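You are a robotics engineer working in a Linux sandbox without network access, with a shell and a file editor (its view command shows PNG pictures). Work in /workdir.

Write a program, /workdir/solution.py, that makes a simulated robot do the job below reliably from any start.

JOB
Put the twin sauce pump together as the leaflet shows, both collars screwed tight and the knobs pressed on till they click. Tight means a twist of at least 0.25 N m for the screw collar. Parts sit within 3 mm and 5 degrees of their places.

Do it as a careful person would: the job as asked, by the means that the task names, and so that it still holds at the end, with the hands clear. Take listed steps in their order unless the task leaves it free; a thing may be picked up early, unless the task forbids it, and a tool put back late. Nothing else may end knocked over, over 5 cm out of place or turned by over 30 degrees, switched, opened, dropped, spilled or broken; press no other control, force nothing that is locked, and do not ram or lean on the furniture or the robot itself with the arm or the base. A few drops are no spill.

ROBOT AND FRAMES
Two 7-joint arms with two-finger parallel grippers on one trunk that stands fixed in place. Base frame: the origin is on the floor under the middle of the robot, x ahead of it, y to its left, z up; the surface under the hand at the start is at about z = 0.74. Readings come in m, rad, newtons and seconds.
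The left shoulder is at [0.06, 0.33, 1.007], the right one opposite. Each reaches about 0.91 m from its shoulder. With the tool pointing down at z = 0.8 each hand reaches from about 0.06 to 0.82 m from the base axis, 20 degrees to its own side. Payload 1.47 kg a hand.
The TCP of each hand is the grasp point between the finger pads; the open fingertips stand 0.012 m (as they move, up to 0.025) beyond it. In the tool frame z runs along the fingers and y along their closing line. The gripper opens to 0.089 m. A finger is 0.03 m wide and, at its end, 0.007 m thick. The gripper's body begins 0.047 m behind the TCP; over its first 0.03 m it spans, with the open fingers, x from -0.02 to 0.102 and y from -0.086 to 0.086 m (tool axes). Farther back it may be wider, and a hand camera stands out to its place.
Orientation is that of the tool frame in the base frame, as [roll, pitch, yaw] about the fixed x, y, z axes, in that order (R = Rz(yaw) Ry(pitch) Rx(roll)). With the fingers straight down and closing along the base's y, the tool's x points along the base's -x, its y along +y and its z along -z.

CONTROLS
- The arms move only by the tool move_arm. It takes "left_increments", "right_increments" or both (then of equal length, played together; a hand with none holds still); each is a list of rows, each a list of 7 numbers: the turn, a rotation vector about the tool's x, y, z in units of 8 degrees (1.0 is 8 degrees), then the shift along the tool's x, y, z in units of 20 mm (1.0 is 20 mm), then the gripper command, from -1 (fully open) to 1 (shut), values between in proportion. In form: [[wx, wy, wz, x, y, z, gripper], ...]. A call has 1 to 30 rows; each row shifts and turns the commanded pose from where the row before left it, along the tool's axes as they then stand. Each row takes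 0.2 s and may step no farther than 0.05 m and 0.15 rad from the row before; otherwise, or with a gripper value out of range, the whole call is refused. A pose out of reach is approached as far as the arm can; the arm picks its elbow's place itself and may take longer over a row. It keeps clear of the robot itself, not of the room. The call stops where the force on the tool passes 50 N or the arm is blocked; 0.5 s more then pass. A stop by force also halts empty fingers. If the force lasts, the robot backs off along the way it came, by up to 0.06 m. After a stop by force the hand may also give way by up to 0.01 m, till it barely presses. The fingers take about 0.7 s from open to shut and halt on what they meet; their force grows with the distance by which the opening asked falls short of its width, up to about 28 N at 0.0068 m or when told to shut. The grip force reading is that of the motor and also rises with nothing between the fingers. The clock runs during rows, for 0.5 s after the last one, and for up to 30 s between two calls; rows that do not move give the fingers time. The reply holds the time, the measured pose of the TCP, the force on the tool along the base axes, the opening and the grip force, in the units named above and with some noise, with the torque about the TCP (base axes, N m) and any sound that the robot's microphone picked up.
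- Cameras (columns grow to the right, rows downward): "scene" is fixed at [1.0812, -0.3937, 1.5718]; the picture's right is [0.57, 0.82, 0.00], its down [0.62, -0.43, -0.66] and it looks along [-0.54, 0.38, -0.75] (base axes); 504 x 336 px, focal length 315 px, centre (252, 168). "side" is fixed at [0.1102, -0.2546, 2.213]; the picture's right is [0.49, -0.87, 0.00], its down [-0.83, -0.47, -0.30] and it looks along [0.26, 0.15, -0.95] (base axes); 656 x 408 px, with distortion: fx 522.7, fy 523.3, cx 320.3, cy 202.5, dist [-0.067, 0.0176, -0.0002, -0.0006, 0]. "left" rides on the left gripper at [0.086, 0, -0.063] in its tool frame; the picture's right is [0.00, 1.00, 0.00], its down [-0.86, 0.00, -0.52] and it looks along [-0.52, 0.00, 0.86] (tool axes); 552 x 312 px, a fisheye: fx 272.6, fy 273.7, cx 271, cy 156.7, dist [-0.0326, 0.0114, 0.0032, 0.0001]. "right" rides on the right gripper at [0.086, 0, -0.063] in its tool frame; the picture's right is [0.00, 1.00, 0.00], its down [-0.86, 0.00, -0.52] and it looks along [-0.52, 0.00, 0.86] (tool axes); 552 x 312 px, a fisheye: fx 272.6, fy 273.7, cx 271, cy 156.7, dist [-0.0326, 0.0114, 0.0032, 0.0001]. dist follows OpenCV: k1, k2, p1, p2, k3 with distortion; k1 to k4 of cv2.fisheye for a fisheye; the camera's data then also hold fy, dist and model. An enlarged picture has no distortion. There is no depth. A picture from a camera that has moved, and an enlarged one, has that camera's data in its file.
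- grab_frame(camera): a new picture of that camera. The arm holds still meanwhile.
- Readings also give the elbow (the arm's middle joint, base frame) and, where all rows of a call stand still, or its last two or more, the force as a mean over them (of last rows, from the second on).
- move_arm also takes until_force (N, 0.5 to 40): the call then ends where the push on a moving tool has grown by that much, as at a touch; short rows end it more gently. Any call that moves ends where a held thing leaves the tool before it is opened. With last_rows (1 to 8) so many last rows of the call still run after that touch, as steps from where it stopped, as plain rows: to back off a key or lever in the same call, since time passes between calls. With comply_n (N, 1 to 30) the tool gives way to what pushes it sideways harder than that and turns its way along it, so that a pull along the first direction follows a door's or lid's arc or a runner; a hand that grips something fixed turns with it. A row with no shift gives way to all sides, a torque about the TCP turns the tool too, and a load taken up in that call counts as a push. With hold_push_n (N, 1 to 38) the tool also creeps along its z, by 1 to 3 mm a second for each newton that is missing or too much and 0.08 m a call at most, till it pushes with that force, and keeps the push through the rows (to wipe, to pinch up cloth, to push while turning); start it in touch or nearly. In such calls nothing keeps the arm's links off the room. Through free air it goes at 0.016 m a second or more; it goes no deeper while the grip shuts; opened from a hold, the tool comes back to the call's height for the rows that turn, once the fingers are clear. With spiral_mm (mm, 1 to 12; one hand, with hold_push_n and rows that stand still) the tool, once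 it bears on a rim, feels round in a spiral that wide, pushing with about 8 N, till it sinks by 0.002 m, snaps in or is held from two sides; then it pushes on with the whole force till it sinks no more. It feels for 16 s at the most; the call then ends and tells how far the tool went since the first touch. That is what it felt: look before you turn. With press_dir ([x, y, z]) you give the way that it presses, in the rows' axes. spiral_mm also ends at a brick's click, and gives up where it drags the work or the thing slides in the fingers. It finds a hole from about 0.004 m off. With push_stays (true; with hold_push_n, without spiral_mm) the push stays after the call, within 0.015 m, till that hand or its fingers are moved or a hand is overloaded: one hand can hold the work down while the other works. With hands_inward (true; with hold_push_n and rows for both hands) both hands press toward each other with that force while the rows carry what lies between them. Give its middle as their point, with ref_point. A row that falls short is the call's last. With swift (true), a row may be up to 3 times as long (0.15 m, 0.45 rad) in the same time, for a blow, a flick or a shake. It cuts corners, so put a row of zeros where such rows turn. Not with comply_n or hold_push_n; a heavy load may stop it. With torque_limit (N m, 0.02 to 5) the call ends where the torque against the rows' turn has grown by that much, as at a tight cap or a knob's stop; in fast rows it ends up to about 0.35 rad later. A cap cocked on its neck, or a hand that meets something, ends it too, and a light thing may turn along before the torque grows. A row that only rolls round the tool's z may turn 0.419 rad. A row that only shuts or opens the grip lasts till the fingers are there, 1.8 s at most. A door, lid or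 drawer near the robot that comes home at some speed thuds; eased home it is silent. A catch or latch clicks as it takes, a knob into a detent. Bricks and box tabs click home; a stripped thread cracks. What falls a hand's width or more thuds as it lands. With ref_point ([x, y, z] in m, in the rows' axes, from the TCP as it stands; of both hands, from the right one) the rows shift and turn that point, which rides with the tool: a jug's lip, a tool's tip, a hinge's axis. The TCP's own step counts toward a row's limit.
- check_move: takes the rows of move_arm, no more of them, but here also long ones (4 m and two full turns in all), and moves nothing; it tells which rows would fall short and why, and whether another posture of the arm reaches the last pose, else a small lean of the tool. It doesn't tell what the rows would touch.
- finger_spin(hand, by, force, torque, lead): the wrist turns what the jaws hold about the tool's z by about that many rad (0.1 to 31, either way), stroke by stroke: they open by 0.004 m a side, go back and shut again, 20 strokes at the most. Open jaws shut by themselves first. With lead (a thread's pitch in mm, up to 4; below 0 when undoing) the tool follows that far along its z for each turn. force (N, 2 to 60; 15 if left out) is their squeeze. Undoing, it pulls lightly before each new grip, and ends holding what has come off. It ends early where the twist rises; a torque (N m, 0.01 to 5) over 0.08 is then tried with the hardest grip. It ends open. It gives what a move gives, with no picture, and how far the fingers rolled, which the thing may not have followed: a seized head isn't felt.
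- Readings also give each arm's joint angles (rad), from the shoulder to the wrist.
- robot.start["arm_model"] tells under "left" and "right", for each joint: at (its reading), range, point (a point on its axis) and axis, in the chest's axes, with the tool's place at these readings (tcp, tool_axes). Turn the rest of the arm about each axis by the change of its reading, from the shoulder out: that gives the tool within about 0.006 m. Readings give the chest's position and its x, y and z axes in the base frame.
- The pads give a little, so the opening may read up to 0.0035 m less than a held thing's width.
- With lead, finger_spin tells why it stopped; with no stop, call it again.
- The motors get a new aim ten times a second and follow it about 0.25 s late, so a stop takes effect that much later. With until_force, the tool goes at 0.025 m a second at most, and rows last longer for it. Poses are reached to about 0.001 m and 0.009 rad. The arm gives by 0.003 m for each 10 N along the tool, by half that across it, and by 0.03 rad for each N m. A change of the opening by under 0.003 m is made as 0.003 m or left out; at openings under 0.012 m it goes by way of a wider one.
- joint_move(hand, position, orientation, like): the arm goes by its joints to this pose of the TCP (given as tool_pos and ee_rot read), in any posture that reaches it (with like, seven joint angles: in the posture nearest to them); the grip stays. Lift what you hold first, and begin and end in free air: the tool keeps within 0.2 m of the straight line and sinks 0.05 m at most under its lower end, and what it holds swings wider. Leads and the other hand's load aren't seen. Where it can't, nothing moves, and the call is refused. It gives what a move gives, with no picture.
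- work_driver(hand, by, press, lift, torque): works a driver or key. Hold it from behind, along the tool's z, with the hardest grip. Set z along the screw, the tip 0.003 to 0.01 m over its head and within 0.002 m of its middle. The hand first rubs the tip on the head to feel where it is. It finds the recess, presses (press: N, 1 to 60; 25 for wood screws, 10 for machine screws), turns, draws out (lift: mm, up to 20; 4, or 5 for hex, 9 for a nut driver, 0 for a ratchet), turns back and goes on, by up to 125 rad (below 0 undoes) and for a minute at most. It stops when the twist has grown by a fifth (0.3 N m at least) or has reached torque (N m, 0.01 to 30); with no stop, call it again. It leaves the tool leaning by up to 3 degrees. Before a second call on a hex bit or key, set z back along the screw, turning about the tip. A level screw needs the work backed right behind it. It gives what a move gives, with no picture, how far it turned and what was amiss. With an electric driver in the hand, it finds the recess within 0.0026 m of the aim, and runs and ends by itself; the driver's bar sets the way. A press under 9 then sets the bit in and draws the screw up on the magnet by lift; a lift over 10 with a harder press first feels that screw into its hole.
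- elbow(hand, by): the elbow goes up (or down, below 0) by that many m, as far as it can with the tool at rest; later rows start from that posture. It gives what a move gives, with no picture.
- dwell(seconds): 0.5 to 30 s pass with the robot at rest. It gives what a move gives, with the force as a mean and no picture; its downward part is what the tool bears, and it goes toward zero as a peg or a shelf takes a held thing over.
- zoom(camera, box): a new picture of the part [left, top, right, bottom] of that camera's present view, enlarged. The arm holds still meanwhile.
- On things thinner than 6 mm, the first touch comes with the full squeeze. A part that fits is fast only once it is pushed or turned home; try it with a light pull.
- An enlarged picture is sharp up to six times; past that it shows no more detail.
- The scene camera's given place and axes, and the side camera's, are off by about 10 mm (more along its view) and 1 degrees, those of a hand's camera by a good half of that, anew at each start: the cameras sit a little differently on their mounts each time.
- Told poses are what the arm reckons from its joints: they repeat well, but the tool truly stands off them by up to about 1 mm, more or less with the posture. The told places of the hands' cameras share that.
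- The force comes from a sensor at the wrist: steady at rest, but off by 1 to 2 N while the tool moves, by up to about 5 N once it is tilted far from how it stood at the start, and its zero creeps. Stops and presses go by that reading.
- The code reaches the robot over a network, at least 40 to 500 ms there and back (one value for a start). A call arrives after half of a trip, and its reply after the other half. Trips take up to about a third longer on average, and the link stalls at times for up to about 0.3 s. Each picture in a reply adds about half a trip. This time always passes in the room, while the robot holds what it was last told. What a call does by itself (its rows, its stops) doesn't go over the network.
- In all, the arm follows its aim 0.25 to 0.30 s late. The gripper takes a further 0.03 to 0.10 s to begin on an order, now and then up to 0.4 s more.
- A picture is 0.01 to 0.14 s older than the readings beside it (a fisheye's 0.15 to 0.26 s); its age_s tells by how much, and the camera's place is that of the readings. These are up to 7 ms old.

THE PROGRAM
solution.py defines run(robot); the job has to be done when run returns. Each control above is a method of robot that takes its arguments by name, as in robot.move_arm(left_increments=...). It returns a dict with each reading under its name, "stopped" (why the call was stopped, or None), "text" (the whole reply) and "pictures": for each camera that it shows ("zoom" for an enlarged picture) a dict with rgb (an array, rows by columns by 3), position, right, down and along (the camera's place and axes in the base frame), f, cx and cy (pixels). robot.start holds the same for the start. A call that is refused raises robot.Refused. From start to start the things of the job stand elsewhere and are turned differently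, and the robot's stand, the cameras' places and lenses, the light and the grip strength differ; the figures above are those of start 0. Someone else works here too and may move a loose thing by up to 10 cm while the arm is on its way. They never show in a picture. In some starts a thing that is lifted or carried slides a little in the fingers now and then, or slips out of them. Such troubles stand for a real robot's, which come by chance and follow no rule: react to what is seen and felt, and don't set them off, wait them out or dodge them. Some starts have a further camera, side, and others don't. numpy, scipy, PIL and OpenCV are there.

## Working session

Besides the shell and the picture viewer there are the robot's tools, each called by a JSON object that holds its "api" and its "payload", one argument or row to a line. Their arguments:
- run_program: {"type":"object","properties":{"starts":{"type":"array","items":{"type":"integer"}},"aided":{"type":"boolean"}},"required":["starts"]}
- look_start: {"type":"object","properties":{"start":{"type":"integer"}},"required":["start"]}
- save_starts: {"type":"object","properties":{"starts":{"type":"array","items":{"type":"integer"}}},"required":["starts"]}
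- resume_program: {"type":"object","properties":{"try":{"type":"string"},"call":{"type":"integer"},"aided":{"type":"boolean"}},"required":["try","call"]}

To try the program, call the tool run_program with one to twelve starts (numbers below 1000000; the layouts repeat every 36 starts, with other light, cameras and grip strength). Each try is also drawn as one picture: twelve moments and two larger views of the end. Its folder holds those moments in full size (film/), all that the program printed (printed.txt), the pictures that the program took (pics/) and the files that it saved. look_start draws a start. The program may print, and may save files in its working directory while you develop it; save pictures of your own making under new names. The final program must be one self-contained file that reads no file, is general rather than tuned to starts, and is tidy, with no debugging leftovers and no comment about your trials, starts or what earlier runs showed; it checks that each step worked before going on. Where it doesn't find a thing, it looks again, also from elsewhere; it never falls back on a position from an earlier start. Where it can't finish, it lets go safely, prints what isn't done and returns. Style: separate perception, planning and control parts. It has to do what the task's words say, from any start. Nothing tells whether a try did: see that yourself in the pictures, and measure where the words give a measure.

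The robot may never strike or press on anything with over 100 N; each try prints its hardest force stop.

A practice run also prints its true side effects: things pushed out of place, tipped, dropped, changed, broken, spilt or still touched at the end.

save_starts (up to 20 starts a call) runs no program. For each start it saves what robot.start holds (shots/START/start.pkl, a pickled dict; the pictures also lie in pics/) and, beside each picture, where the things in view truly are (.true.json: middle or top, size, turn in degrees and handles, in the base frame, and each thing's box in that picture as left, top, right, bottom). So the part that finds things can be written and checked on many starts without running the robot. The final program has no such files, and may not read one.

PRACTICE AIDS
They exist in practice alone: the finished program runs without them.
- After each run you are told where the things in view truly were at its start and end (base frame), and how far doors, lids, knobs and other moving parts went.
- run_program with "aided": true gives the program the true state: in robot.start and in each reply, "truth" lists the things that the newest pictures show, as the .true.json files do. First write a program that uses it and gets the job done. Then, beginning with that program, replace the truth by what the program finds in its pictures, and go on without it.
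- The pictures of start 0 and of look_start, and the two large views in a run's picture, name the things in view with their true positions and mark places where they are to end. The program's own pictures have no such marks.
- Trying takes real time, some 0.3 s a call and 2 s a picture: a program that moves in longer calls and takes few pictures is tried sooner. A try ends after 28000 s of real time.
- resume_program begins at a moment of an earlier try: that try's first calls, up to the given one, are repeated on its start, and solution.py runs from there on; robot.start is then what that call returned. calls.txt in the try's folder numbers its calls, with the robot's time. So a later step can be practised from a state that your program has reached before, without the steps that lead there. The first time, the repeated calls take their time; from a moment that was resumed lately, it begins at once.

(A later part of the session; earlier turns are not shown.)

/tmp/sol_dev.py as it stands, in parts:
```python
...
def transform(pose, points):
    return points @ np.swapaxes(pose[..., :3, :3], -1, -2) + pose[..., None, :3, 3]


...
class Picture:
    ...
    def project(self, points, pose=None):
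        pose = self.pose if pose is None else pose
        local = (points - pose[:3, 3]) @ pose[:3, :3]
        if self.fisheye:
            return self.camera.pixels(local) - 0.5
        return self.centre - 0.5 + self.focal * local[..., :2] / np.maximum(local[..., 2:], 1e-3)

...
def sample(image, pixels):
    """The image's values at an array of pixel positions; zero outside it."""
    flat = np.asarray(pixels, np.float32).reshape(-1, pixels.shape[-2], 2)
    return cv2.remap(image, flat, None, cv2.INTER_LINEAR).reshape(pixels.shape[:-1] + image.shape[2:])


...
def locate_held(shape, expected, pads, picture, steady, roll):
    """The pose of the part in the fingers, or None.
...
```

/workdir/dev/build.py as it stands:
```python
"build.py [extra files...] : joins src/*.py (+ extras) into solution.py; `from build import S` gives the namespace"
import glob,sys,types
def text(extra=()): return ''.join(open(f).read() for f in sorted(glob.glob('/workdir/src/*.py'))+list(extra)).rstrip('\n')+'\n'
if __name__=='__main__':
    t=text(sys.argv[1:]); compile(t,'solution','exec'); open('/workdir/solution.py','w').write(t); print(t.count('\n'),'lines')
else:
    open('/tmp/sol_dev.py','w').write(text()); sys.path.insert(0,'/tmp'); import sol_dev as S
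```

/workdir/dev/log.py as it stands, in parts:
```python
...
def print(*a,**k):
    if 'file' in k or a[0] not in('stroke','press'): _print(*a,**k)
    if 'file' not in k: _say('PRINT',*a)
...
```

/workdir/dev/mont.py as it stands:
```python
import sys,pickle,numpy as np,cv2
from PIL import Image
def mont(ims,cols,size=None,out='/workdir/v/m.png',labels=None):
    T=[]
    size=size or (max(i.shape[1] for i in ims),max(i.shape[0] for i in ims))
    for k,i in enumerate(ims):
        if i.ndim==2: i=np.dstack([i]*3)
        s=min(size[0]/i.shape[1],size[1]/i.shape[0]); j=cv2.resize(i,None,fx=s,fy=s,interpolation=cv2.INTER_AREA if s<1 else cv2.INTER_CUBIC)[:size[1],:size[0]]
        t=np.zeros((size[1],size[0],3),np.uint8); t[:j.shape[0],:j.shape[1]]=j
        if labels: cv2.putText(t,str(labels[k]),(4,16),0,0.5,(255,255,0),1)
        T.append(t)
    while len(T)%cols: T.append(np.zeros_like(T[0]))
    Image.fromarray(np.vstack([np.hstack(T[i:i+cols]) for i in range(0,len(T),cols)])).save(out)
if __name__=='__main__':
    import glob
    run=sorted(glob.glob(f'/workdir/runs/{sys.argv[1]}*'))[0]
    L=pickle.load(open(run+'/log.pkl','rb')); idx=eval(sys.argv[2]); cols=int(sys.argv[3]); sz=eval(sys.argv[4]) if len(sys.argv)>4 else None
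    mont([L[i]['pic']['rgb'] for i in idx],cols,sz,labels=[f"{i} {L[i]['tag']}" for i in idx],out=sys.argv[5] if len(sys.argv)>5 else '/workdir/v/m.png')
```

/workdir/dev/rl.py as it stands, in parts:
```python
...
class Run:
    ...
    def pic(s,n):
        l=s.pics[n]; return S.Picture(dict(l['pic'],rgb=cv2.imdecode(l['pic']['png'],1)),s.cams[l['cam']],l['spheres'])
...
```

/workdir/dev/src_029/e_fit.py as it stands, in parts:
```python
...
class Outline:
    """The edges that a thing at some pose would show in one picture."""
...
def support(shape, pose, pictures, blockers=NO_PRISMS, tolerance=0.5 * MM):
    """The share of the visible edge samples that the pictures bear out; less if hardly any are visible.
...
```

View /workdir/v/m.png

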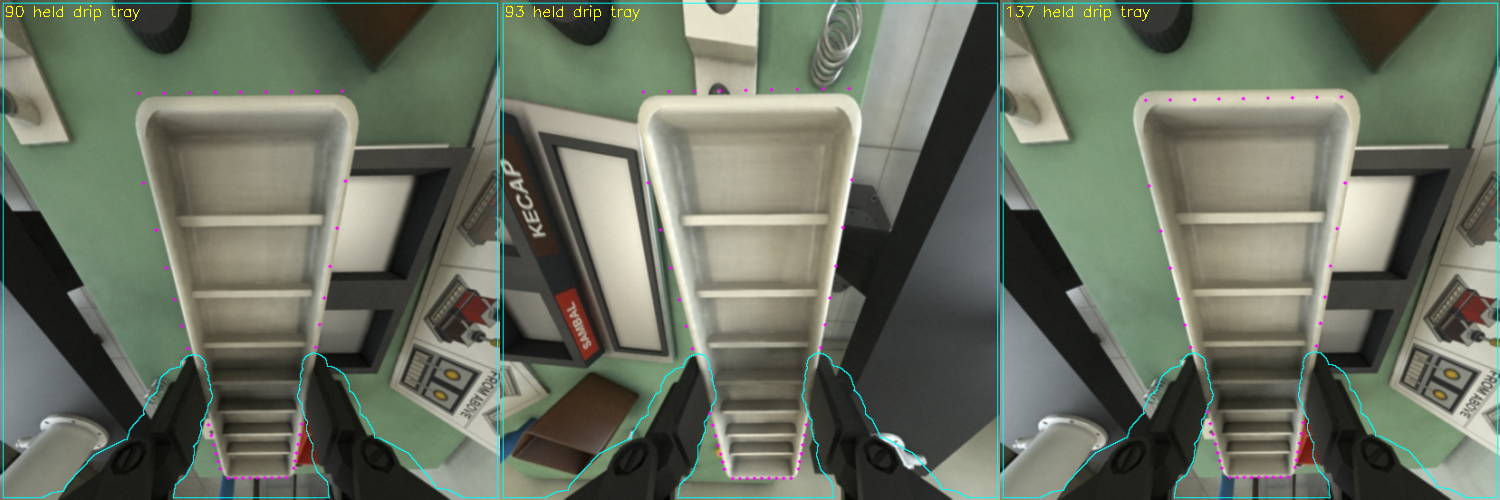

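```bash
cd /workdir/dev; export OMP_NUM_THREADS=1 OPENBLAS_NUM_THREADS=1; grep -v '^$' ../src/e_fit.py; cat > q4.py <<'E'
from rl import *
import sys
R=Run('030_start101')
for f in [f for f in R.fits if f['fit']=='held' and f['kind']=='drip tray']:
    p=R.pic(f['n']); k=S.TRAY; i=np.linalg.inv(f['pads'])
    for steady in(True,False):
        r=S.locate_held(k.standing,f['prior'],f['pads'],p,steady,0.)
        print(f['n'],f['steady'],steady,None if r is None else ((i@r-i@f['prior'])[:3,3]*1000).round(1),None if r is None else S.support(k.standing,r,[p]),len(S.Outline(k.standing,f['prior'],p,S.NO_PRISMS)))
E
python3 q4.py
```

```text
# ======================================================================================
# Perception: fitting a model's edges to pictures
# ======================================================================================
NO_PRISMS = np.zeros((0, 7))
def doubled(normals):
    return np.stack([normals[..., 0] ** 2 - normals[..., 1] ** 2, 2 * normals[..., 0] * normals[..., 1]], -1)
class Outline:
    """The edges that a thing at some pose would show in one picture."""
    def __init__(self, shape, pose, picture, blockers=NO_PRISMS):
        eye = transform(np.linalg.inv(pose), picture.eye[None])
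        points, directions = shape.seen_from(eye)
        places = transform(pose, points)
        pixels = picture.project(places)
        tangents = unit(picture.project(transform(pose, points + 1e-4 * directions)) - pixels)
        shown = sample(picture.free, pixels) > 0.99
        if len(blockers):
            sight = places + np.geomspace(2 * MM, 0.25, 40)[:, None, None] * unit(picture.eye - places)
            shown &= prism_distance(blockers, sight).min(0) > -0.3 * MM
        self.picture, self.points, self.pixels = picture, points[shown], pixels[shown]
        self.tangents, self.normals = tangents[shown], tangents[shown, ::-1] * (-1, 1)
        self.pixel_size = np.linalg.norm(points - eye, axis=1).mean() / picture.focal
    def __len__(self):
        return len(self.points)
    def match(self, reach):
        """Finds the picture's edge within reach of each sample: its offset in pixels and its clearness."""
        reach = max(reach / self.pixel_size, 1.5)
        offsets = np.arange(-np.ceil(reach) - 1, np.ceil(reach) + 1.1, 0.5)
        across = self.pixels[:, None] + offsets[:, None] * self.normals[:, None]
        profile = np.mean([sample(self.picture.rgb, across + along * self.tangents[:, None]) for along in (-2, -1, 0, 1, 2)], 0)
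        slope = np.linalg.norm(profile[:, 2:] - profile[:, :-2], axis=2)
        before, middle, after = slope[:, :-2], slope[:, 1:-1], slope[:, 2:]
        appeal = ((middle >= before) & (middle >= after)) * middle * np.exp(-(offsets[2:-2] / reach) ** 2)
        best = np.arange(len(self)), appeal.argmax(1)
        bend = np.minimum(before[best] - 2 * middle[best] + after[best], -1e-6)
        self.offsets = offsets[2:-2][best[1]] + np.clip(0.25 * (before[best] - after[best]) / bend, -0.25, 0.25)
        contrast = middle[best] * (appeal[best] > 0) / (profile.mean((1, 2)) + 60)
        self.weights = np.clip(contrast / 0.03 - 0.6, 0, 1)
        return self
    def hits(self, tolerance):
        """For each sample, from 0 to 1: whether a clear edge lies within the tolerance."""
        self.match(2 * tolerance)
        return self.weights * (np.abs(self.offsets) < max(tolerance / self.pixel_size, 0.8))
    def misfit(self, pose, mount):
        """How far, in pixels, the samples would lie from their matched edges."""
        pixels = self.picture.project(transform(pose, self.points), self.picture.told @ mount)
        return ((pixels - self.pixels) * self.normals).sum(1) - self.offsets
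def outlines(shape, pose, pictures, blockers=NO_PRISMS):
    return [outline for outline in (Outline(shape, pose, picture, blockers) for picture in pictures) if len(outline) > 5]
def nudge(change):
    """The pose for a shift and a rotation vector."""
    return frame(change[..., :3], rotation_matrix(change[..., 3:]))
def robust_step(misfit, weights, change, spread, tolerance):
    """Improves the change so that the misfits vanish, outliers aside; spread is its likely size."""
    residuals = misfit(change)
    jacobian = np.zeros((len(residuals), len(change)))
    for i in np.flatnonzero(spread):
        jacobian[:, i] = (misfit(change + 0.01 * spread * (np.arange(len(change)) == i)) - residuals) / 0.01
    scaled, step = change / np.where(spread > 0, spread, np.inf), np.zeros(len(change))
    for _ in range(8):
        weighted = jacobian.T * weights / (1 + ((residuals + jacobian @ step) / tolerance) ** 2) / 1.5 ** 2
        step = -np.linalg.solve(weighted @ jacobian + np.eye(len(change)), weighted @ residuals + scaled)
    return change + step * spread
def search(shape, pose, pictures, ranges, step, about=None, blockers=NO_PRISMS):
    """The best pose on a grid: ranges are three shifts and three turns, either way, in the frame about."""
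    about = pose if about is None else about
    local = np.linalg.inv(about) @ pose
    size = np.linalg.norm(transform(local, shape.edges[:, :3]), axis=1).mean()
    steps = step / np.array([1, 1, 1, size, size, size])
    axes = [np.arange(-round(extent / pitch), round(extent / pitch) + 1) * pitch for extent, pitch in zip(ranges, steps)]
    poses = about @ nudge(np.array(list(itertools.product(*axes)))) @ local
    scores = np.zeros(len(poses))
    for outline in outlines(shape, pose, pictures, blockers):
        picture = outline.picture
        strength = picture.edges(0.8 * 1.5 ** round(np.log(max(0.6 * step / outline.pixel_size, 1)) / np.log(1.5)))
        scores += (sample(strength, picture.project(transform(poses, outline.points))) * doubled(outline.normals)).sum((1, 2))
    return poses[scores.argmax()] if scores.any() else pose
def refine(shape, pose, pictures, spread, reach=1.5 * MM, about=None, blockers=NO_PRISMS):
    """Fits the pose closely; spread gives the likely shifts and turns in the frame about."""
    about = pose if about is None else about
    local, change = np.linalg.inv(about) @ pose, np.zeros(6)
    for part in (1, 0.7, 0.5, 0.35):
        seen = [outline.match(part * reach) for outline in outlines(shape, about @ nudge(change) @ local, pictures, blockers)]
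        if not seen:
            break
        change = robust_step(
            lambda c: np.concatenate([o.misfit(about @ nudge(c) @ local, o.picture.camera.mount) for o in seen]),
            np.concatenate([o.weights for o in seen]), change, np.array(spread, float),
            max(0.25 * part * reach / seen[0].pixel_size, 0.5))
    return about @ nudge(change) @ local
def support(shape, pose, pictures, blockers=NO_PRISMS, tolerance=0.5 * MM):
    """The share of the visible edge samples that the pictures bear out; less if hardly any are visible.
    Edges of the worst direction count extra, so that a thing does not pass for one shifted along its length.
    """
    seen, total = outlines(shape, pose, pictures, blockers), 0.0
    for outline in seen:
        hits = outline.hits(tolerance)
        across = (outline.normals @ ring_round(UP, 24)[:12, :2].T) ** 8
        total += len(outline) * np.sqrt(hits.mean() * ((hits @ across + hits.mean()) / (across.sum(0) + 1)).min())
    return total / max(sum(map(len, seen)), shape.usual_count * (1.25 if len(pictures) > 1 else 0.25))
def evidence(shape, pose, pictures, blockers, bonus=0.0):
    """Edge samples borne out less those that are not: of two poses with one outline, the one that explains more wins."""
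    return sum((outline.hits(0.7 * MM) + bonus - 0.55).sum() for outline in outlines(shape, pose, pictures, blockers))
def calibrate(camera, stand, close, wide):
    """Finds how the camera sits on its mount, together with the stand's pose, from pictures of the stand."""
    found = []
    for picture in close:
        pose = search(STAND.standing, stand, [picture], (27 * MM, 27 * MM, 27 * MM, 0, 0, 3 * DEG), 4.5 * MM)
        pose = search(STAND.standing, pose, [picture], (4 * MM, 4 * MM, 8 * MM, 0, 0, 2 * DEG), 2 * MM)
        found.append(refine(STAND.standing, pose, [picture], [5 * MM] * 3 + [1 * DEG] * 3, 3 * MM))
    seen = [outline.match(1.5 * MM) for pose, picture in zip(found, close) for outline in outlines(STAND.standing, pose, [picture])]
    spread = np.array([20 * MM, 20 * MM, 1 * MM, 0, 0, 3 * DEG] + [10 * MM] * 3 + [1 * DEG] * 3)
    change = np.zeros(12)
    for reach in np.array([5, 4, 3, 2, 1.5, 1, 0.7]) * MM:
        for tolerance in (8, 2, 0.25 * reach / seen[0].pixel_size):
            change = robust_step(lambda c: np.concatenate([o.misfit(stand @ nudge(c[:6]), nudge(c[6:])) for o in seen]),
                                 np.concatenate([o.weights for o in seen]), change, spread, tolerance)
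        camera.mount = nudge(change[6:])
        for picture in close + wide:
            picture.mask_robot()
        seen = [outline.match(reach) for outline in outlines(STAND.standing, stand @ nudge(change[:6]), close + wide)]
    return stand @ nudge(change[:6])
90 False True None None 84
90 False False None None 84
93 False True [-0.   0.2 -0.3] 0.6467464983284932 84
93 False False [-0.1  0.2 -0.2] 0.6655718790379861 84
137 False True [-0.2  0.6  1.1] 0.7758911679583262 84
137 False False [-0.4  0.6  1.1] 0.7661058144884636 84
```

```bash
cd /workdir/dev; export OMP_NUM_THREADS=1 OPENBLAS_NUM_THREADS=1; grep -h "PRINT Trouble\|PRINT Giving" ../runs/02[5678]*/dev.txt ../runs/030*/dev.txt | sed 's/.*PRINT //; s/[0-9]\+/N/g' | cut -c1-110 | sort | uniq -c | sort -rn; grep -l "TRUTH new pump stand" ../runs/*/dev.txt | wc -l; grep -v '^$' ../src/d_picture.py ../src/f_find.py -h; sed -n 366,400p ../src/c_things.py
```

```text
      9 Trouble: there is no free route for the arm
      9 Trouble: a free move was stopped: stopped in row N (right hand): the held thing left the tool; the commanded p
      7 Trouble: joint_move was refused: it found no way there; nothing moved
      6 Trouble: there is no way to bring the lid to its place
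      6 Trouble: the lid is not where it was
      5 Trouble: the plunger does not go home
      5 Trouble: the brown tub is not where it was
      4 Trouble: no barrel was found
      4 Trouble: a free move was stopped: stopped in row N (left hand): the force on the tool changed by as much as wa
      3 Trouble: there is no way to bring the drip tray to its place
      3 Trouble: a free move was stopped: stopped in row N (left hand): the held thing left the tool; the commanded po
      2 Trouble: the spring does not go home
      2 Trouble: the red tub is not where it was
      2 Trouble: the lid does not go home
      2 Giving up: there is no way to bring the lid to its place
      1 Trouble: the fingers do not hold the lid
      1 Trouble: the fingers do not hold the knob
      1 Trouble: the fingers do not hold the drip tray
      1 Trouble: the drip tray does not lie in the fingers as it should
      1 Trouble: the barrel does not go home
      1 Trouble: a free move was stopped: stopped in row N (right hand): the force on the tool changed by as much as w
      1 Trouble: a free move was stopped: stopped (right hand): the held thing left the tool; the commanded pose is no
      1 Trouble: a free move was stopped: stopped (left hand): the held thing left the tool; the commanded pose is now
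      1 Giving up: too many tries at the barrel
      1 Giving up: there is no way to bring the drip tray to its place
      1 Giving up: there is no free route for the arm
      1 Giving up: a free move was stopped: stopped in row N (left hand): the force on the tool changed by as much as 
0
# ======================================================================================
# Perception: pictures
# ======================================================================================
class Camera:
    """A hand camera: its lens, and how it truly sits on its mount."""
    def __init__(self, data):
        self.focal = np.array([data["f"], data["fy"]])
        self.centre = np.array([data["cx"], data["cy"]])
        self.distortion = np.array(data["dist"])
        self.size = np.array(data["rgb"].shape[1::-1])
        self.mount = np.eye(4)
    def pixels(self, local):
        """Where points, given in the camera's axes, fall in the fisheye frame."""
        off_axis = np.hypot(local[..., 0], local[..., 1])
        angle = np.arctan2(off_axis, local[..., 2])
        bent = angle * np.polyval([*self.distortion[::-1], 1], angle ** 2)
        return self.centre + self.focal * local[..., :2] * (bent / np.maximum(off_axis, 1e-9))[..., None]
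    def zoom_box(self, hand, points):
        """The box whose enlargement, a square as wide as the box, shows the points."""
        local = unit(transform(np.linalg.inv(hand @ CAMERA_POSE @ self.mount), points))
        plane = local[:, :2] / np.maximum(local[:, 2:], 0.5)
        middle = np.clip((plane.min(0) + plane.max(0)) / 2, (-0.9, -0.5), (0.9, 0.5))
        half = max(np.abs(plane - middle).max(), 0.17) * np.array([1, 0.1])
        corners = self.pixels(np.array([(*(middle - half), 1), (*(middle + half), 1)]))
        ends = np.clip([corners.min(0) - (0, 4), corners.max(0) + (0, 4)], 0, self.size)
        return np.round(ends).astype(int).ravel().tolist()
class Picture:
    """One picture, with the camera's pose and a mask of what the robot itself does not hide."""
    def __init__(self, data, camera, robot_spheres):
        self.camera, self.fisheye = camera, data.get("model") == "fisheye"
        self.rgb = cv2.GaussianBlur(data["rgb"].astype(np.float32), (0, 0), 0.7)
        self.focal, self.centre = data["f"], np.array([data["cx"], data["cy"]])
        axes = np.array([data["right"], data["down"], data["along"]]).T
        self.told = frame(data["position"], Rotation.from_matrix(axes).as_matrix())
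        self.robot_spheres = robot_spheres
        self.mask_robot()
    @property
    def pose(self):
        return self.told @ self.camera.mount
    @property
    def eye(self):
        return self.pose[:3, 3]
    def project(self, points, pose=None):
        pose = self.pose if pose is None else pose
        local = (points - pose[:3, 3]) @ pose[:3, :3]
        if self.fisheye:
            return self.camera.pixels(local) - 0.5
        return self.centre - 0.5 + self.focal * local[..., :2] / np.maximum(local[..., 2:], 1e-3)
    def table_colour(self):
        green = greenness(self.rgb) * self.free
        return np.median(self.rgb[green >= 0.6 * np.percentile(green[green >= 0], 90)], 0)
    def tints(self, rgb):
        """Log red to green, log blue to green and log brightness, against the table's."""
        red, green, blue = np.moveaxis(np.log((rgb + 10) / (self.table_colour + 10)), -1, 0)
        return np.stack([red - green, blue - green, green], -1)
    def colours(self, points):
        """The tints at those of the points that are in view."""
        pixels = self.project(points)
        return self.tints(sample(self.rgb, pixels))[sample(self.free, pixels) > 0.99]
    def edges(self, blur):
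        if blur not in self.edge_fields:
            self.edge_fields[blur] = edge_field(self.rgb, blur) * self.free[..., None]
        return self.edge_fields[blur]
    def mask_robot(self):
        self.edge_fields = {}
        self.free = np.zeros(self.rgb.shape[:2], np.float32)
        self.free[3:-3, 3:-3] = 1
        for *centre, radius in self.robot_spheres:
            ray = centre - self.eye
            if ray @ self.pose[:3, 2] > 1.5 * radius:
                outline = self.project(centre + (radius + 2 * MM) * ring_round(ray, 12))
                cv2.fillConvexPoly(self.free, np.round(outline).astype(np.int32), 0)
def sample(image, pixels):
    """The image's values at an array of pixel positions; zero outside it."""
    flat = np.asarray(pixels, np.float32).reshape(-1, pixels.shape[-2], 2)
    return cv2.remap(image, flat, None, cv2.INTER_LINEAR).reshape(pixels.shape[:-1] + image.shape[2:])
def edge_field(rgb, blur):
    """Two channels that hold each edge's doubled direction, of length near 1 at any clear edge."""
    smooth = np.log(cv2.GaussianBlur(rgb, (0, 0), blur) + 25)
    gx, gy = (cv2.Sobel(smooth, -1, *order, scale=blur / 8) for order in ((1, 0), (0, 1)))
    xx, yy, xy = ((a * b) @ np.ones(3, np.float32) for a, b in ((gx, gx), (gy, gy), (gx, gy)))
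    return np.dstack([xx - yy, 2 * xy]) / (xx + yy + 0.07 ** 2)[..., None]
def greenness(rgb):
    return (rgb[..., 1] - np.maximum(rgb[..., 0], rgb[..., 2])) / (rgb[..., 1] + 10)
def find_table(pictures, height):
    """The least and greatest x and y of the green table top, as far as the pictures show it."""
    xs, ys = np.arange(0.1, 1.2, 4 * MM), np.arange(-0.9, 0.9, 4 * MM)
    grid = np.stack(np.meshgrid(xs, ys, [height], indexing="ij"), -1)[:, :, 0]
    green = np.zeros(grid.shape[:2], bool)
    for picture in pictures:
        pixels = picture.project(grid)
        level = greenness(sample(picture.rgb, pixels)) * (sample(picture.free, pixels) > 0.99)
        green |= level > 0.6 * np.percentile(level[level > 0], 75)
    green = cv2.morphologyEx(green.astype(np.uint8), cv2.MORPH_OPEN, np.ones((3, 3))) > 0
    rows, columns = green.sum(1) > 60, green.sum(0) > 40
    return np.array([[xs[rows].min(), ys[columns].min()], [xs[rows].max(), ys[columns].max()]])
# ======================================================================================
# Perception: finding things on the table
# ======================================================================================
LIKE_FROM_AFAR = 0.55
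RACK_PLACES = {BALL: [(0, 0, 20.2)], SPRING: [(50, 0, 5)], PLUNGER: [(100, 0, 5)], BARREL: [(157.2, 0, 5)]}
def has_colour(kind, tints):
    tolerance = 0.11 + 0.4 * np.hypot(*np.subtract(kind.colour[:2], GREY[:2]))
    right = np.linalg.norm(tints[..., :2] - kind.colour[:2], axis=-1) < tolerance
    return right & (tints[..., 2] > kind.colour[2]) & (tints[..., 2] < kind.colour[3])
def colour_share(kind, pose, pictures):
    """The share of the thing's skin that shows its colour."""
    tints = np.vstack([picture.colours(transform(pose, kind.skin[:, :3])) for picture in pictures])
    return has_colour(kind, tints).sum() / max(len(tints), 8)
def likeness(kind, pose, pictures, blockers=NO_PRISMS):
    """From 0 to 1: how well edges and colour bear out that the thing is there."""
    return np.sqrt(support(kind.from_afar, pose, pictures, blockers, 0.8 * MM) * colour_share(kind, pose, pictures))
def facing_its_spout(lid, pictures, blockers, bias=0.0):
    """A lid's outline is much the same after a quarter turn, so its spout is looked for on all four sides."""
    poses = lid @ upright(yaw=np.arange(4) * np.pi / 2)
    ratings = [support(SPOUT.standing, pose, pictures, blockers, 1 * MM) + colour_share(SPOUT, pose, pictures) for pose in poses]
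    return poses[np.argmax(np.add(ratings, (bias, 0, 0, 0)))]
def is_turned_wrong(kind, pose, pictures, blockers):
    return kind is LID and not np.allclose(facing_its_spout(pose, pictures, blockers, bias=0.5), pose)
class TableMap:
    """Pictures laid flat over the table at any height; edges at that height coincide in all of them."""
    CELL = 3 * MM
    def __init__(self, pictures, bounds, height):
        self.pictures, self.bounds, self.height = pictures, bounds, height
        self.corner = bounds[0] - 0.03
        self.shape = tuple(((bounds[1] - bounds[0] + 0.06) / self.CELL).astype(int))
        cells = np.moveaxis(np.indices(self.shape), 0, -1)
        self.points = np.dstack([self.corner + cells * self.CELL, np.full(self.shape, height)])
        self.levels = {}
    def level(self, z):
        """The pictures' mean edge field at a height over the table; x runs down the rows, y along them."""
        if z not in self.levels:
            size, total, count = (2 * self.shape[1], 2 * self.shape[0]), 0, 0
            plane = np.array([[0, 0.5, -0.25], [0.5, 0, -0.25], [0, 0, 0]]) * self.CELL
            for picture in self.pictures:
                lens = np.c_[picture.focal * np.eye(3, 2), (*(picture.centre - 0.5), 1)]
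                warp = lens @ picture.pose[:3, :3].T @ (plane + np.outer((*self.corner, self.height + z) - picture.eye, UP))
                rgb, free = (cv2.warpPerspective(image, warp, size, flags=cv2.INTER_LINEAR | cv2.WARP_INVERSE_MAP)
                             for image in (picture.rgb, picture.free))
                free = cv2.erode(free, np.ones((5, 5)))[..., None]
                total, count = total + edge_field(rgb, 0.8) * free, count + free
            mean = cv2.GaussianBlur(total / (count + 0.5), (0, 0), 0.8)
            self.levels[z] = cv2.resize(mean, self.shape[::-1], interpolation=cv2.INTER_AREA)
        return self.levels[z]
    def scores(self, kind, yaw):
        """For each cell: how well the level edges of a thing standing there at this yaw are borne out."""
        edges = kind.edges[(np.abs(kind.edges[:, 5]) < 0.01) & (kind.edges[:, 2] > 1 * MM)]
        edges = edges[::len(edges) // 60 + 1]
        normals = np.cross(UP, edges[:, 3:6]) @ turn(UP, yaw).T
        offsets = (edges[:, :3] @ turn(UP, yaw).T + edges[:, 9:] * normals)[:, :2] / self.CELL
        total = np.zeros(self.shape + (2,), np.float32)
        for offset, z, direction in zip(np.round(offsets).astype(int), edges[:, 2], doubled(normals[:, 1::-1])):
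            target = tuple(slice(max(-o, 0), n - max(o, 0)) for o, n in zip(offset, self.shape))
            source = tuple(slice(max(o, 0), n - max(-o, 0)) for o, n in zip(offset, self.shape))
            total[target] += cv2.multiply(self.level(round(z / (2 * MM)) * 2 * MM)[source], (*direction, 0, 0))
        return total.sum(2) / len(edges)
    def candidates(self, kind, taken, count=30):
        """Likely poses for the kind, the best first, outside the prisms that are taken."""
        size = np.linalg.norm(kind.edges[:, :2], axis=1).mean()
        yaws = np.arange(0, 2 * np.pi / kind.symmetry, 1.3 * self.CELL / size) if kind.symmetry else [0.0]
        best, best_yaw = np.full(self.shape, -1.0), np.zeros(self.shape)
        for yaw in np.linspace(-0.3, 0.3, 25) if kind is LEAFLET else yaws:
            scores = self.scores(kind, yaw)
            best_yaw[scores > best], best = yaw, np.maximum(best, scores)
        off_table = ((self.points[..., :2] < self.bounds[0]) | (self.points[..., :2] > self.bounds[1])).any(2)
        best[off_table | (prism_distance(taken, self.points) < 0)] = -1
        peaks = np.argwhere((best == cv2.dilate(best, np.ones((5, 5)))) & (best > 0.02))
        peaks = peaks[np.argsort(-best[tuple(peaks.T)])][:count]
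        return [upright(self.points[tuple(peak)], best_yaw[tuple(peak)]) for peak in peaks]
def settle(kind, pose, pictures, blockers=NO_PRISMS, extent=3 * MM):
    """Fits a thing that stands upright at a known height near the pose."""
    swing = 1.5 * extent / np.linalg.norm(kind.edges[:, :2], axis=1).mean() if kind.symmetry else 0
    pose = search(kind.from_afar, pose, pictures, (extent, extent, 0, 0, 0, swing), extent / 4, blockers=blockers)
    return refine(kind.from_afar, pose, pictures, (extent, extent, 0, 0, 0, swing), 1.2 * MM, blockers=blockers)
def find(kind, table_map, known, count):
    """Up to count things of the kind that are not among the known ones."""
    pictures, blockers = table_map.pictures, prisms_of(known)
    racks = [thing for thing in known if thing.kind is RACK]
    poses = [rack.pose @ frame(np.multiply(place, MM)) for rack in racks for place in RACK_PLACES.get(kind, ())]
    poses += table_map.candidates(kind, blockers)
    rated = []
    for pose in [pose for pose in poses if colour_share(kind, pose, pictures) > 0.3][:count + (12 if kind is SPRING else 6)]:
        pose = settle(kind, pose, pictures, blockers)
        pose = facing_its_spout(pose, pictures, blockers) if kind is LID else pose
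        rating = likeness(kind, pose, pictures, blockers)
        if rating > LIKE_FROM_AFAR:
            on_its_post = kind is BALL and pose[2, 3] > table_map.height + 3 * MM
            rated.append((rating + 0.25 * on_its_post, Thing(kind, pose)))
    found = []
    for _, thing in sorted(rated, key=lambda pair: -pair[0]):
        others = [other for other in known + found if other.kind is not RACK or kind is RACK]
        if prism_distance(prisms_of(others), thing.position[None] * (1, 1, 0))[0] > 5 * MM:
            found.append(thing)
    return found[:count]
def find_stand(picture, table):
    """The stand's rough pose, from one picture of a camera that is not calibrated yet; or None."""
    best, best_rating = None, 0.5
    poses = TableMap([picture], table, TABLE_HEIGHT).candidates(STAND, NO_PRISMS, 3)
    for pose in poses + [pose @ upright((0, 2 * 42.7 * MM, 0), np.pi) for pose in poses]:
        pose = search(STAND.standing, pose, [picture], (18 * MM, 18 * MM, 27 * MM, 0, 0, 3 * DEG), 4.5 * MM)
        pose = refine(STAND.standing, pose, [picture], [5 * MM] * 3 + [1 * DEG] * 3, 4 * MM)
        rating = likeness(STAND, pose, [picture])
        if rating > best_rating:
            best, best_rating = upright((*pose[:2, 3], TABLE_HEIGHT), yaw_of(pose)), rating
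    return best


@dataclass(eq=False)
class Seat:
    """The place of one part, told from the part that it is lined up with."""
    kind: Kind
    base: "Seat"
    offset: tuple
    guide: "Seat" = None  # A part that it slides down along.
    thing: Thing = None

    @property
    def bases(self):
        return [seat.thing for seat in (self.base, self.guide) if seat]

    @property
    def pose(self):
        return self.base.thing.pose @ frame(np.multiply(self.offset, MM))


def leaflet_steps(stand):
    """The leaflet's steps in their order, each a list of seats."""
    base = Seat(STAND, None, (0, 0, 0), thing=stand)
    tubs = [Seat(RED_TUB, base, (-60, 42.7, 12)), Seat(BROWN_TUB, base, (60, 42.7, 12))]
    lids = [Seat(LID, tub, (0, 0, 89.6)) for tub in tubs]
    barrels = [Seat(BARREL, lid, (0, 0, -72.4)) for lid in lids]
    balls, springs, plungers = ([Seat(kind, barrel, (0, 0, z)) for barrel in barrels]
                                for kind, z in ((BALL, 35), (SPRING, 52), (PLUNGER, 87.5)))
    collars = [Seat(COLLAR, lid, (0, 0, 21.1), guide=plunger) for lid, plunger in zip(lids, plungers)]
    knobs = [Seat(KNOB, plunger, (0, 0, 66)) for plunger in plungers]
    return [[Seat(TRAY, base, (0, -63.7, 12))], tubs, lids, barrels, balls, springs, plungers, collars, knobs]
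```

```bash
cd /workdir/dev; export OMP_NUM_THREADS=1 OPENBLAS_NUM_THREADS=1; cat > lb.py <<'E'
from rl import *
tiles={};leaf={}
for d in sorted(glob.glob('/workdir/runs/0[23][0-9]_start*'))[::-1]:
    s=int(d.split('start')[1])%36
    if s in tiles or int(d[14:17])<22: continue
    try: R=Run(d[14:]); L=[l for l in R.log if 'things' in l][0]
    except Exception: continue
    st=[p for a,p,_ in L['things'] if a=='stand'][0]
    u,z=np.meshgrid(np.arange(-115,115,1.),np.arange(44,12,-1.)); P=S.transform(st,np.stack([u,0*u-12.4,z],-1).reshape(-1,3)/1000).reshape(*u.shape,3)
    best=None
    for n in sorted(R.pics)[2:30]:
        l=R.pics[n]; eye=np.array(l['pic']['position']); v=eye-P[16,115]; q=-(v@st[:3,1])/np.linalg.norm(v)**2
        if q>0 and (best is None or q>best[0]):
            p=R.pic(n); px=p.project(P)
            if S.sample(p.free,px).mean()>.9: best=(q,S.sample(p.rgb,px))
    if best: tiles[s]=best[1]
rows=[np.hstack([np.pad(tiles.get(6*i+j,np.zeros((32,230,3))),((3,3),(5,5),(0,0)),constant_values=255) for j in range(6)]) for i in range(6)]
cv2.imwrite('/workdir/v/m.png',np.vstack(rows).clip(0,255).astype('uint8')[...,::-1]); print(sorted(set(range(36))-set(tiles)))
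E
python3 lb.py
```

```text
[]
```

View /workdir/v/m.png

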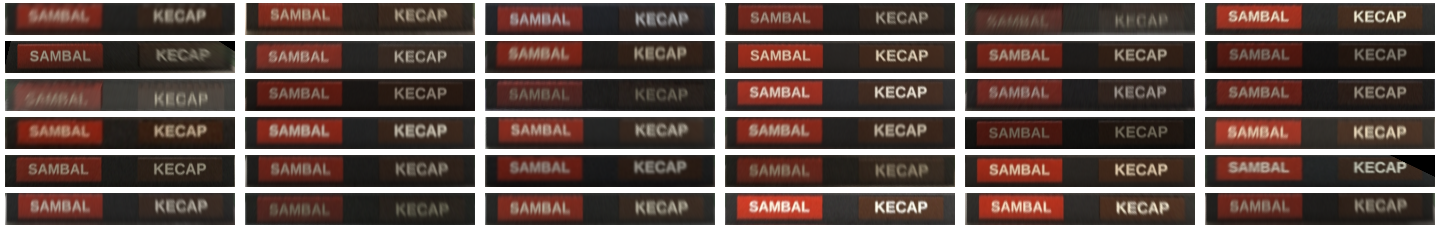

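```bash
cd /workdir/dev; export OMP_NUM_THREADS=1 OPENBLAS_NUM_THREADS=1; grep -v '^$' ../src/f_findany.py; cat build.py; python3 build.py; python3 - <<'E'
import ast,re,collections
src=open('/workdir/solution.py').read(); T=ast.parse(src)
words=collections.Counter(re.findall(r'[A-Za-z_]\w*',re.sub(r'""".*?"""|#.*','',src,flags=0)))
defs=set()
for n in ast.walk(T):
    if isinstance(n,(ast.FunctionDef,ast.ClassDef)): defs.add(n.name)
    if isinstance(n,ast.Attribute) and isinstance(n.ctx,ast.Store): defs.add(n.attr)
    if isinstance(n,ast.Name) and isinstance(n.ctx,ast.Store): defs.add(n.id)
    if isinstance(n,ast.alias): defs.add(n.asname or n.name)
print('once',sorted(d for d in defs if words[d]<2))
for f in ast.walk(T):
    if isinstance(f,ast.FunctionDef):
        loads={n.id for n in ast.walk(f) if isinstance(n,ast.Name) and isinstance(n.ctx,ast.Load)}
        st={n.id for n in ast.walk(f) if isinstance(n,ast.Name) and isinstance(n.ctx,ast.Store)}|{a.arg for a in f.args.args}
        if st-loads-{'_','self'}: print(f.name,st-loads-{'_','self'})
import builtins
allst={n.id for n in ast.walk(T) if isinstance(n,ast.Name) and isinstance(n.ctx,ast.Store)}|defs|{a.arg for a in ast.walk(T) if isinstance(a,ast.arg)}|set(dir(builtins))|{h.name for h in ast.walk(T) if isinstance(h,ast.ExceptHandler)}
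print('undefined',{n.id for n in ast.walk(T) if isinstance(n,ast.Name)}-allst)
L=src.split('\n'); print(len(L),collections.Counter(len(l)//10*10 for l in L if len(l)>120))
E
```

```text
# ======================================================================================
# Perception: finding parts that fell, in whatever pose they lie
# ======================================================================================
SIGHT_LINES = sphere_round(150).astype(np.float32)
SQUARE_TURNS = Rotation.create_group("O").as_matrix()
@functools.cache
def sketches(kind, count=40):
    """For each line of sight: points and tangents of the outline, as many for each."""
    views = [np.hstack(kind.all_round.seen_from(kind.middle + 0.35 * sight)) for sight in SIGHT_LINES]
    return np.array([view[np.linspace(0, len(view) - 1, count).round().astype(int)] for view in views], np.float32)
class Relief:
    """The height of what is known to stand on the table."""
    CELL = 2 * MM
    def __init__(self, bounds, height, prisms):
        self.corner = bounds[0] - 0.1
        cells = np.moveaxis(np.indices(((bounds[1] - bounds[0] + 0.2) / self.CELL).astype(int)), 0, -1)
        ground = np.dstack([self.corner + cells * self.CELL, np.zeros(cells.shape[:2])])
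        self.heights = np.full(cells.shape[:2], height, np.float32)
        for prism in prisms[np.argsort(prisms[:, 6])]:
            self.heights[prism_distance([prism], ground) < -1 * MM] = prism[6]
    def at(self, points):
        cells = np.clip(((points[..., :2] - self.corner) / self.CELL + 0.5).astype(int), 0, np.array(self.heights.shape) - 1)
        return self.heights[cells[..., 0], cells[..., 1]]
class Clues:
    """One picture prepared for rating many poses at once."""
    DIRECTIONS = 12
    def __init__(self, picture, relief):
        self.picture = picture
        field = picture.edges(1.0)
        angles = np.linspace(0, 2 * np.pi, self.DIRECTIONS, endpoint=False)
        strength = np.linalg.norm(field, axis=2)
        self.gaps = np.array([cv2.distanceTransform(((strength < 0.2) | (field @ (np.cos(a), np.sin(a)) < 0.85 * strength)).astype(np.uint8),
                                                    cv2.DIST_L2, 3) for a in angles]) / picture.focal
        pixels = np.moveaxis(np.indices(picture.free.shape)[::-1, 1::3, 1::3], 0, -1)
        rays = np.dstack([(pixels - picture.centre + 0.5) / picture.focal, np.ones(pixels.shape[:2])]) @ picture.pose[:3, :3].T
        backdrop = np.zeros(pixels.shape[:2], np.float32)
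        for z in np.arange(relief.heights.min(), relief.heights.max(), 3 * MM):
            backdrop[relief.at(picture.eye + rays * (z - picture.eye[2]) / np.minimum(rays[..., 2:], -0.1)) >= z] = z
        self.backdrop = np.where(picture.free > 0, cv2.resize(backdrop, picture.free.shape[::-1], interpolation=cv2.INTER_NEAREST), np.inf)
        self.tints = {}
    def look(self, points):
        """The points in the camera's axes, their pixels, and whether nothing known hides them."""
        local = transform(np.linalg.inv(self.picture.pose).astype(np.float32), points)
        pixels = local[..., :2] * (self.picture.focal / np.maximum(local[..., 2:], 0.01)) + self.picture.centre.astype(np.float32)
        columns, rows = (np.clip(pixels[..., i].astype(np.int32), 0, size - 1) for i, size in enumerate(self.backdrop.shape[::-1]))
        return local, (rows, columns), points[..., 2] > self.backdrop[rows, columns] - 6 * MM
    def colour(self, kind, points):
        """Whether each point shows, and whether it shows the kind's colour."""
        if kind not in self.tints:
            match = has_colour(kind, self.picture.tints(self.picture.rgb)).astype(np.uint8)
            self.tints[kind] = cv2.morphologyEx(match, cv2.MORPH_CLOSE, np.ones((7, 7))) > 0
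        _, pixels, shown = self.look(points)
        return shown, shown & self.tints[kind][pixels]
    def outline(self, kind, poses, tolerance):
        """Whether each sample of the outline shows, and how near it lies to an edge of its direction."""
        rotations = poses[:, :3, :3]
        sight = np.einsum("nji,nj->ni", rotations, self.picture.eye - transform(poses, kind.middle[None])[:, 0]).astype(np.float32)
        sketch = sketches(kind)[(sight @ SIGHT_LINES.T).argmax(1)]
        local, pixels, shown = self.look(transform(poses, sketch[..., :3]))
        tangents = sketch[..., 3:] @ (rotations.transpose(0, 2, 1) @ self.picture.pose[:3, :3].astype(np.float32))
        across, down = (tangents[..., i] * local[..., 2] - local[..., i] * tangents[..., 2] for i in (0, 1))
        direction = (np.arctan2(across, -down) * (self.DIRECTIONS / np.pi) + self.DIRECTIONS + 0.5).astype(np.int32) % self.DIRECTIONS
        return shown, shown / (1 + (self.gaps[(direction, *pixels)] * local[..., 2] / np.float32(tolerance)) ** 2)
class Hunt:
    """Breeds poses of a part, from guesses all over the pictured area, until they fit the pictures."""
    def __init__(self, pictures, bounds, height, blockers):
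        self.pictures, self.bounds, self.height, self.blockers = pictures, bounds, height, blockers
        self.relief = Relief(bounds, height, blockers)
        self.clues = [Clues(picture, self.relief) for picture in pictures]
        self.random = np.random.default_rng(0)
    def ratings(self, kind, poses, tolerance):
        ratings = []
        for batch in np.array_split(poses.astype(np.float32), len(poses) // 2000 + 1):
            flesh = transform(batch, kind.flesh[:20].astype(np.float32))
            ratings.append(share([clues.outline(kind, batch, tolerance) for clues in self.clues]) * self.plausibility(kind, flesh))
        return np.concatenate(ratings)
    def plausibility(self, kind, flesh):
        """Near 1 where the points have the kind's colour and do not reach into anything known."""
        in_the_open = (flesh[..., 2] > self.relief.at(flesh) - 1.5 * MM).mean(1)
        return np.sqrt(share([clues.colour(kind, flesh) for clues in self.clues])) * in_the_open ** 2
    def guesses(self, kind, count):
        """Poses that rest on what is known, round places that show the kind's colour in all pictures."""
        places = self.random.uniform((*self.bounds[0], 2 * MM), (*self.bounds[1], min(2 * np.ptp(kind.hull, axis=0))), (400000, 3))
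        places[:, 2] += self.relief.at(places)
        shown, right = np.sum([clues.colour(kind, places.astype(np.float32)) for clues in self.clues], 0)
        places = places[(shown > 1) & (right > 0.6 * shown)]
        if not len(places):
            return np.zeros((0, 4, 4))
        odds = np.where(self.relief.at(places) < self.height + 1 * MM, 4.0, 1.0)
        places = self.random.choice(places, count, p=odds / odds.sum())
        sway = self.random.normal(size=(count, 3)) * self.random.choice([0.03, 0.1, 0.3], (count, 1))
        rotations = turn(UP, self.random.uniform(0, 2 * np.pi, count)) @ rotation_matrix(sway) @ self.random.choice(SQUARE_TURNS, count)
        poses = frame(places, rotations if kind is not BALL else np.eye(3)) @ frame(-self.random.choice(kind.flesh, count))
        rim = transform(poses, np.vstack([kind.flesh[:20], *(body.rim[::6] for body in kind.bodies)]))
        return raised(poses, (self.relief.at(rim) - rim[..., 2]).max(1))
    def best_poses(self, kind):
        poses, size = self.guesses(kind, 60000), np.linalg.norm(kind.flesh - kind.middle, axis=1).mean()
        if not len(poses):
            return poses
        for step, kept in zip(np.geomspace(6 * MM, 0.8 * MM, 12), np.geomspace(500, 12, 12).astype(int)):
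            poses = poses[np.argsort(-self.ratings(kind, poses, step))]
            niches = np.c_[transform(poses, kind.middle[None])[:, 0, :2] / (0.6 * size), 1.2 * poses[:, :3, 2]].round()
            parents = poses[np.sort(np.unique(niches, axis=0, return_index=True)[1])[:kept]]
            changes = step * self.random.normal(size=(30 + 1200 // kept, 6)) * self.random.uniform(0.1, 1.2, (30 + 1200 // kept, 1))
            changes[:, 3:] *= (kind is not BALL) / size
            variants = np.vstack([nudge(changes), frame(rotation=SQUARE_TURNS if kind is not BALL else np.eye(3)[None])])
            poses = (parents[:, None] @ frame(kind.middle) @ variants @ frame(-kind.middle)).reshape(-1, 4, 4)
        return parents
    def fits(self, kind):
        """Poses in which a part of the kind may well lie there."""
        poses = np.array([fit_freely(kind, pose, self.pictures, self.blockers) for pose in self.best_poses(kind)]).reshape(-1, 4, 4)
        return list(poses[self.plausibility(kind, transform(poses, kind.flesh).astype(np.float32)) > 0.5]) if len(poses) else []
def share(findings):
    """The share of good samples among those that show in several pictures; less if too few show."""
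    shown, good = np.sum([(shown.mean(1), good.mean(1)) for shown, good in findings], 0)
    return good / np.maximum(shown + 0.3, 2)
def fit_freely(kind, pose, pictures, blockers):
    spread = [2 * MM] * 3 + [4 * DEG * (kind is not BALL)] * 3
    return refine(kind.all_round, pose, pictures, spread, 2 * MM, pose @ frame(kind.middle), blockers)
def fit_steady(kind, pose, pictures, blockers):
    """Fits the part as lying on the steady side that is nearest to facing down."""
    sides = kind.steady_sides @ pose[:3, :3].T if kind is not BALL else -UP[None]
    down, middle = sides[sides[:, 2].argmin()], frame(Thing(kind, pose).middle)
    tipped = turn(unit(np.cross(down, -UP)), np.arccos(np.clip(-down[2], -1, 1)))
    pose = middle @ frame(rotation=tipped @ pose[:3, :3]) @ frame(-kind.middle)
    return refine(kind.all_round, pose, pictures, (2 * MM, 2 * MM, 2 * MM, 0, 0, 4 * DEG * (kind is not BALL)), 2 * MM, middle, blockers)
"build.py [extra files...] : joins src/*.py (+ extras) into solution.py; `from build import S` gives the namespace"
import glob,sys,types
def text(extra=()): return ''.join(open(f).read() for f in sorted(glob.glob('/workdir/src/*.py'))+list(extra)).rstrip('\n')+'\n'
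if __name__=='__main__':
    t=text(sys.argv[1:]); compile(t,'solution','exec'); open('/workdir/solution.py','w').write(t); print(t.count('\n'),'lines')
else:
    open('/tmp/sol_dev.py','w').write(text()); sys.path.insert(0,'/tmp'); import sol_dev as S
2522 lines
once ['__len__']
undefined set()
2523 Counter({120: 55, 130: 30, 140: 7})
```

```bash
cd /workdir; awk 'length>128 {print FILENAME":"FNR": "$0}' src/*.py | sed 's/^src\///'; grep -n -i "trial\|earlier\|debug\|todo\| run \|tuned" solution.py | head
```

```text
b_robot.py:67:         error = np.c_[poses[:, :3, 3] - tool[:, :3, 3], 0.3 * rotation_vector(poses[:, :3, :3] @ tool[:, :3, :3].transpose(0, 2, 1))]
b_robot.py:87:         twisted = np.cos(joints[:, 2]) < 0  # The shoulder gives the same posture with its first and third joint half a turn round.
c_things.py:52:     return np.vstack([np.c_[path, unit(np.gradient(path, axis=0)), np.tile((0, 0, 0, side * wire * MM), (len(path), 1))] for side in (-1, 1)])
c_things.py:65:         contours = [(rectangle(length + offset, width + offset, z) if length else ring(offset, z, count=int(np.clip(1.3 * offset, 12, 32))), crease)
c_things.py:67:         contours += [(shaft(offset, (x, y, bottom), (x, y, top)), False) for (offset, bottom), (next_offset, top) in zip(profile, profile[1:])
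c_things.py:68:                      for x, y in set(itertools.product((-length, length), (-width, width))) if offset == next_offset and top > bottom + 5]
c_things.py:89:     return Body((INSIDE, 0), (3.3, 0), (5, 1.7), (5, top), (2.15, top), (2.15, 4), (1.15, 3), (INSIDE, 3), length=length - 5, width=width - 5)
c_things.py:219:             Body((16.2, 5), (20.2, 8), (20.2, 32.8), (16.2, 32.8)), solid(4, 20, 110, pose=frame((0, 0, 16.5 * MM), turn(AHEAD, 90 * DEG)))))
c_things.py:228:     bodies=(Body((4, 0), (6.5, 0), (6.5, 24.5), (14.9, 34.7), (14.9, 105), (19, 105), (19, 108), (11.8, 108), (11.8, 40), (4, 35)),))
c_things.py:330:     return [(width * MM, np.array([x, y, lowest]) * MM, heading * DEG, cost) for x, y, heading in itertools.product(xs, ys, headings)]
e_fit.py:137:     seen = [outline.match(1.5 * MM) for pose, picture in zip(found, close) for outline in outlines(STAND.standing, pose, [picture])]
f_find.py:29:     ratings = [support(SPOUT.standing, pose, pictures, blockers, 1 * MM) + colour_share(SPOUT, pose, pictures) for pose in poses]
f_findany.py:42:         self.gaps = np.array([cv2.distanceTransform(((strength < 0.2) | (field @ (np.cos(a), np.sin(a)) < 0.85 * strength)).astype(np.uint8),
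f_findany.py:49:         self.backdrop = np.where(picture.free > 0, cv2.resize(backdrop, picture.free.shape[::-1], interpolation=cv2.INTER_NEAREST), np.inf)
f_findany.py:55:         pixels = local[..., :2] * (self.picture.focal / np.maximum(local[..., 2:], 0.01)) + self.picture.centre.astype(np.float32)
f_findany.py:56:         columns, rows = (np.clip(pixels[..., i].astype(np.int32), 0, size - 1) for i, size in enumerate(self.backdrop.shape[::-1]))
f_findany.py:70:         sight = np.einsum("nji,nj->ni", rotations, self.picture.eye - transform(poses, kind.middle[None])[:, 0]).astype(np.float32)
f_findany.py:75:         direction = (np.arctan2(across, -down) * (self.DIRECTIONS / np.pi) + self.DIRECTIONS + 0.5).astype(np.int32) % self.DIRECTIONS
f_findany.py:92:             ratings.append(share([clues.outline(kind, batch, tolerance) for clues in self.clues]) * self.plausibility(kind, flesh))
f_findany.py:102:         places = self.random.uniform((*self.bounds[0], 2 * MM), (*self.bounds[1], min(2 * np.ptp(kind.hull, axis=0))), (400000, 3))
f_findany.py:111:         rotations = turn(UP, self.random.uniform(0, 2 * np.pi, count)) @ rotation_matrix(sway) @ self.random.choice(SQUARE_TURNS, count)
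f_findany.py:124:             changes = step * self.random.normal(size=(30 + 1200 // kept, 6)) * self.random.uniform(0.1, 1.2, (30 + 1200 // kept, 1))
f_findany.py:132:         poses = np.array([fit_freely(kind, pose, self.pictures, self.blockers) for pose in self.best_poses(kind)]).reshape(-1, 4, 4)
f_findany.py:153:     return refine(kind.all_round, pose, pictures, (2 * MM, 2 * MM, 2 * MM, 0, 0, 4 * DEG * (kind is not BALL)), 2 * MM, middle, blockers)
g_scene.py:34:     stuck = search(kind.standing, raised(seat, 4 * MM), pictures, (3 * MM, 3 * MM, 8 * MM, 0, 0, spin), 0.8 * MM, blockers=blockers)
g_scene.py:81:             room += [(*middle, 0, *half, 0.02, self.height + 0.13), (self.table[1, 0], middle[1], 0, 0.22, 0.28, 0, self.height + 0.26)]
g_scene.py:95:         places = np.array(list(itertools.product(*(np.arange(low, high, 0.04) for low, high in self.table.T), [self.height], yaws)))
g_scene.py:150:             fits = [settle(thing.kind, thing.pose, [picture], blockers, extent * MM) for extent in ((1, 3) if thing.assembled else (2, 6))]
g_scene.py:157:         return max(ratings) > least_support and not (thing.stands and is_turned_wrong(thing.kind, thing.pose, [picture], blockers))
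i_grasp.py:82:         tool = frame(tips + (15 * MM - abs(aside)) * abs(np.sin(lean)) * UP - rotation @ (-aside, 0, fingertip(width)), rotation)
i_grasp.py:132:     cost = np.where((space.kinematics.stretch(hands) > 0) & (hands[:, 2, 2] < -0.2) & (np.abs(hands[:, 2, 1]) < 0.75), 0, np.inf)
i_grasp.py:142:         gaps = space.including(own).hover_clearance(raised(tops[usable][:, :, None], LIFTS), holds[i].spheres(opening[usable].max()))
i_grasp.py:148:         joints, posture_cost = space.postures(np.concatenate([raised(tops[usable], lift[usable, None]), hands[usable, None]], 1))
i_grasp.py:171:         picks = {thing: approaches(space, thing.pose, holds, own=NO_PRISMS if thing.stands else thing.prisms) for thing in things}
j_relay.py:5: PAD_PLACES = np.array(list(itertools.product((0, -10, 10), (12, 4, 22)))) * MM  # Aside of the pad's middle, and back from its tip.
j_relay.py:62:                            for hold, tool, way, hover in zip((pick.hold, place.hold), tools, ways, (postures[0][i, 1], postures[1][i, 0])))
k_control.py:97:         return self.follow(frame(self.aim[:3, 3] + parts * shift, self.aim[:3, :3] @ rotation_matrix(parts * rotation)), **options)
l_cell.py:7:         self.scene = Scene([Picture(robot.start["pictures"][side], arm.camera, self.spheres()) for side, arm in self.arms.items()])
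m_skills.py:8: FEELING = np.vstack([(0, 0, 0), 0.9 * MM * ring_round(UP, 4)[[0, 2, 1, 3]] @ turn(UP, 45 * DEG), 1.7 * MM * ring_round(UP, 4)[[0, 2, 1, 3]]])
m_skills.py:136:         self.scene, self.thing, self.carrier, self.least_support = cell.scene, plan.thing, Carrier(cell, plan.legs[0]), least_support
m_skills.py:308:         tip = transform(frame(rotation=held[:3, :3]), np.array([(-13 * MM * np.sign(np.round(held[2, 0], 1)), 0, fingertip(0))]))[0]
```

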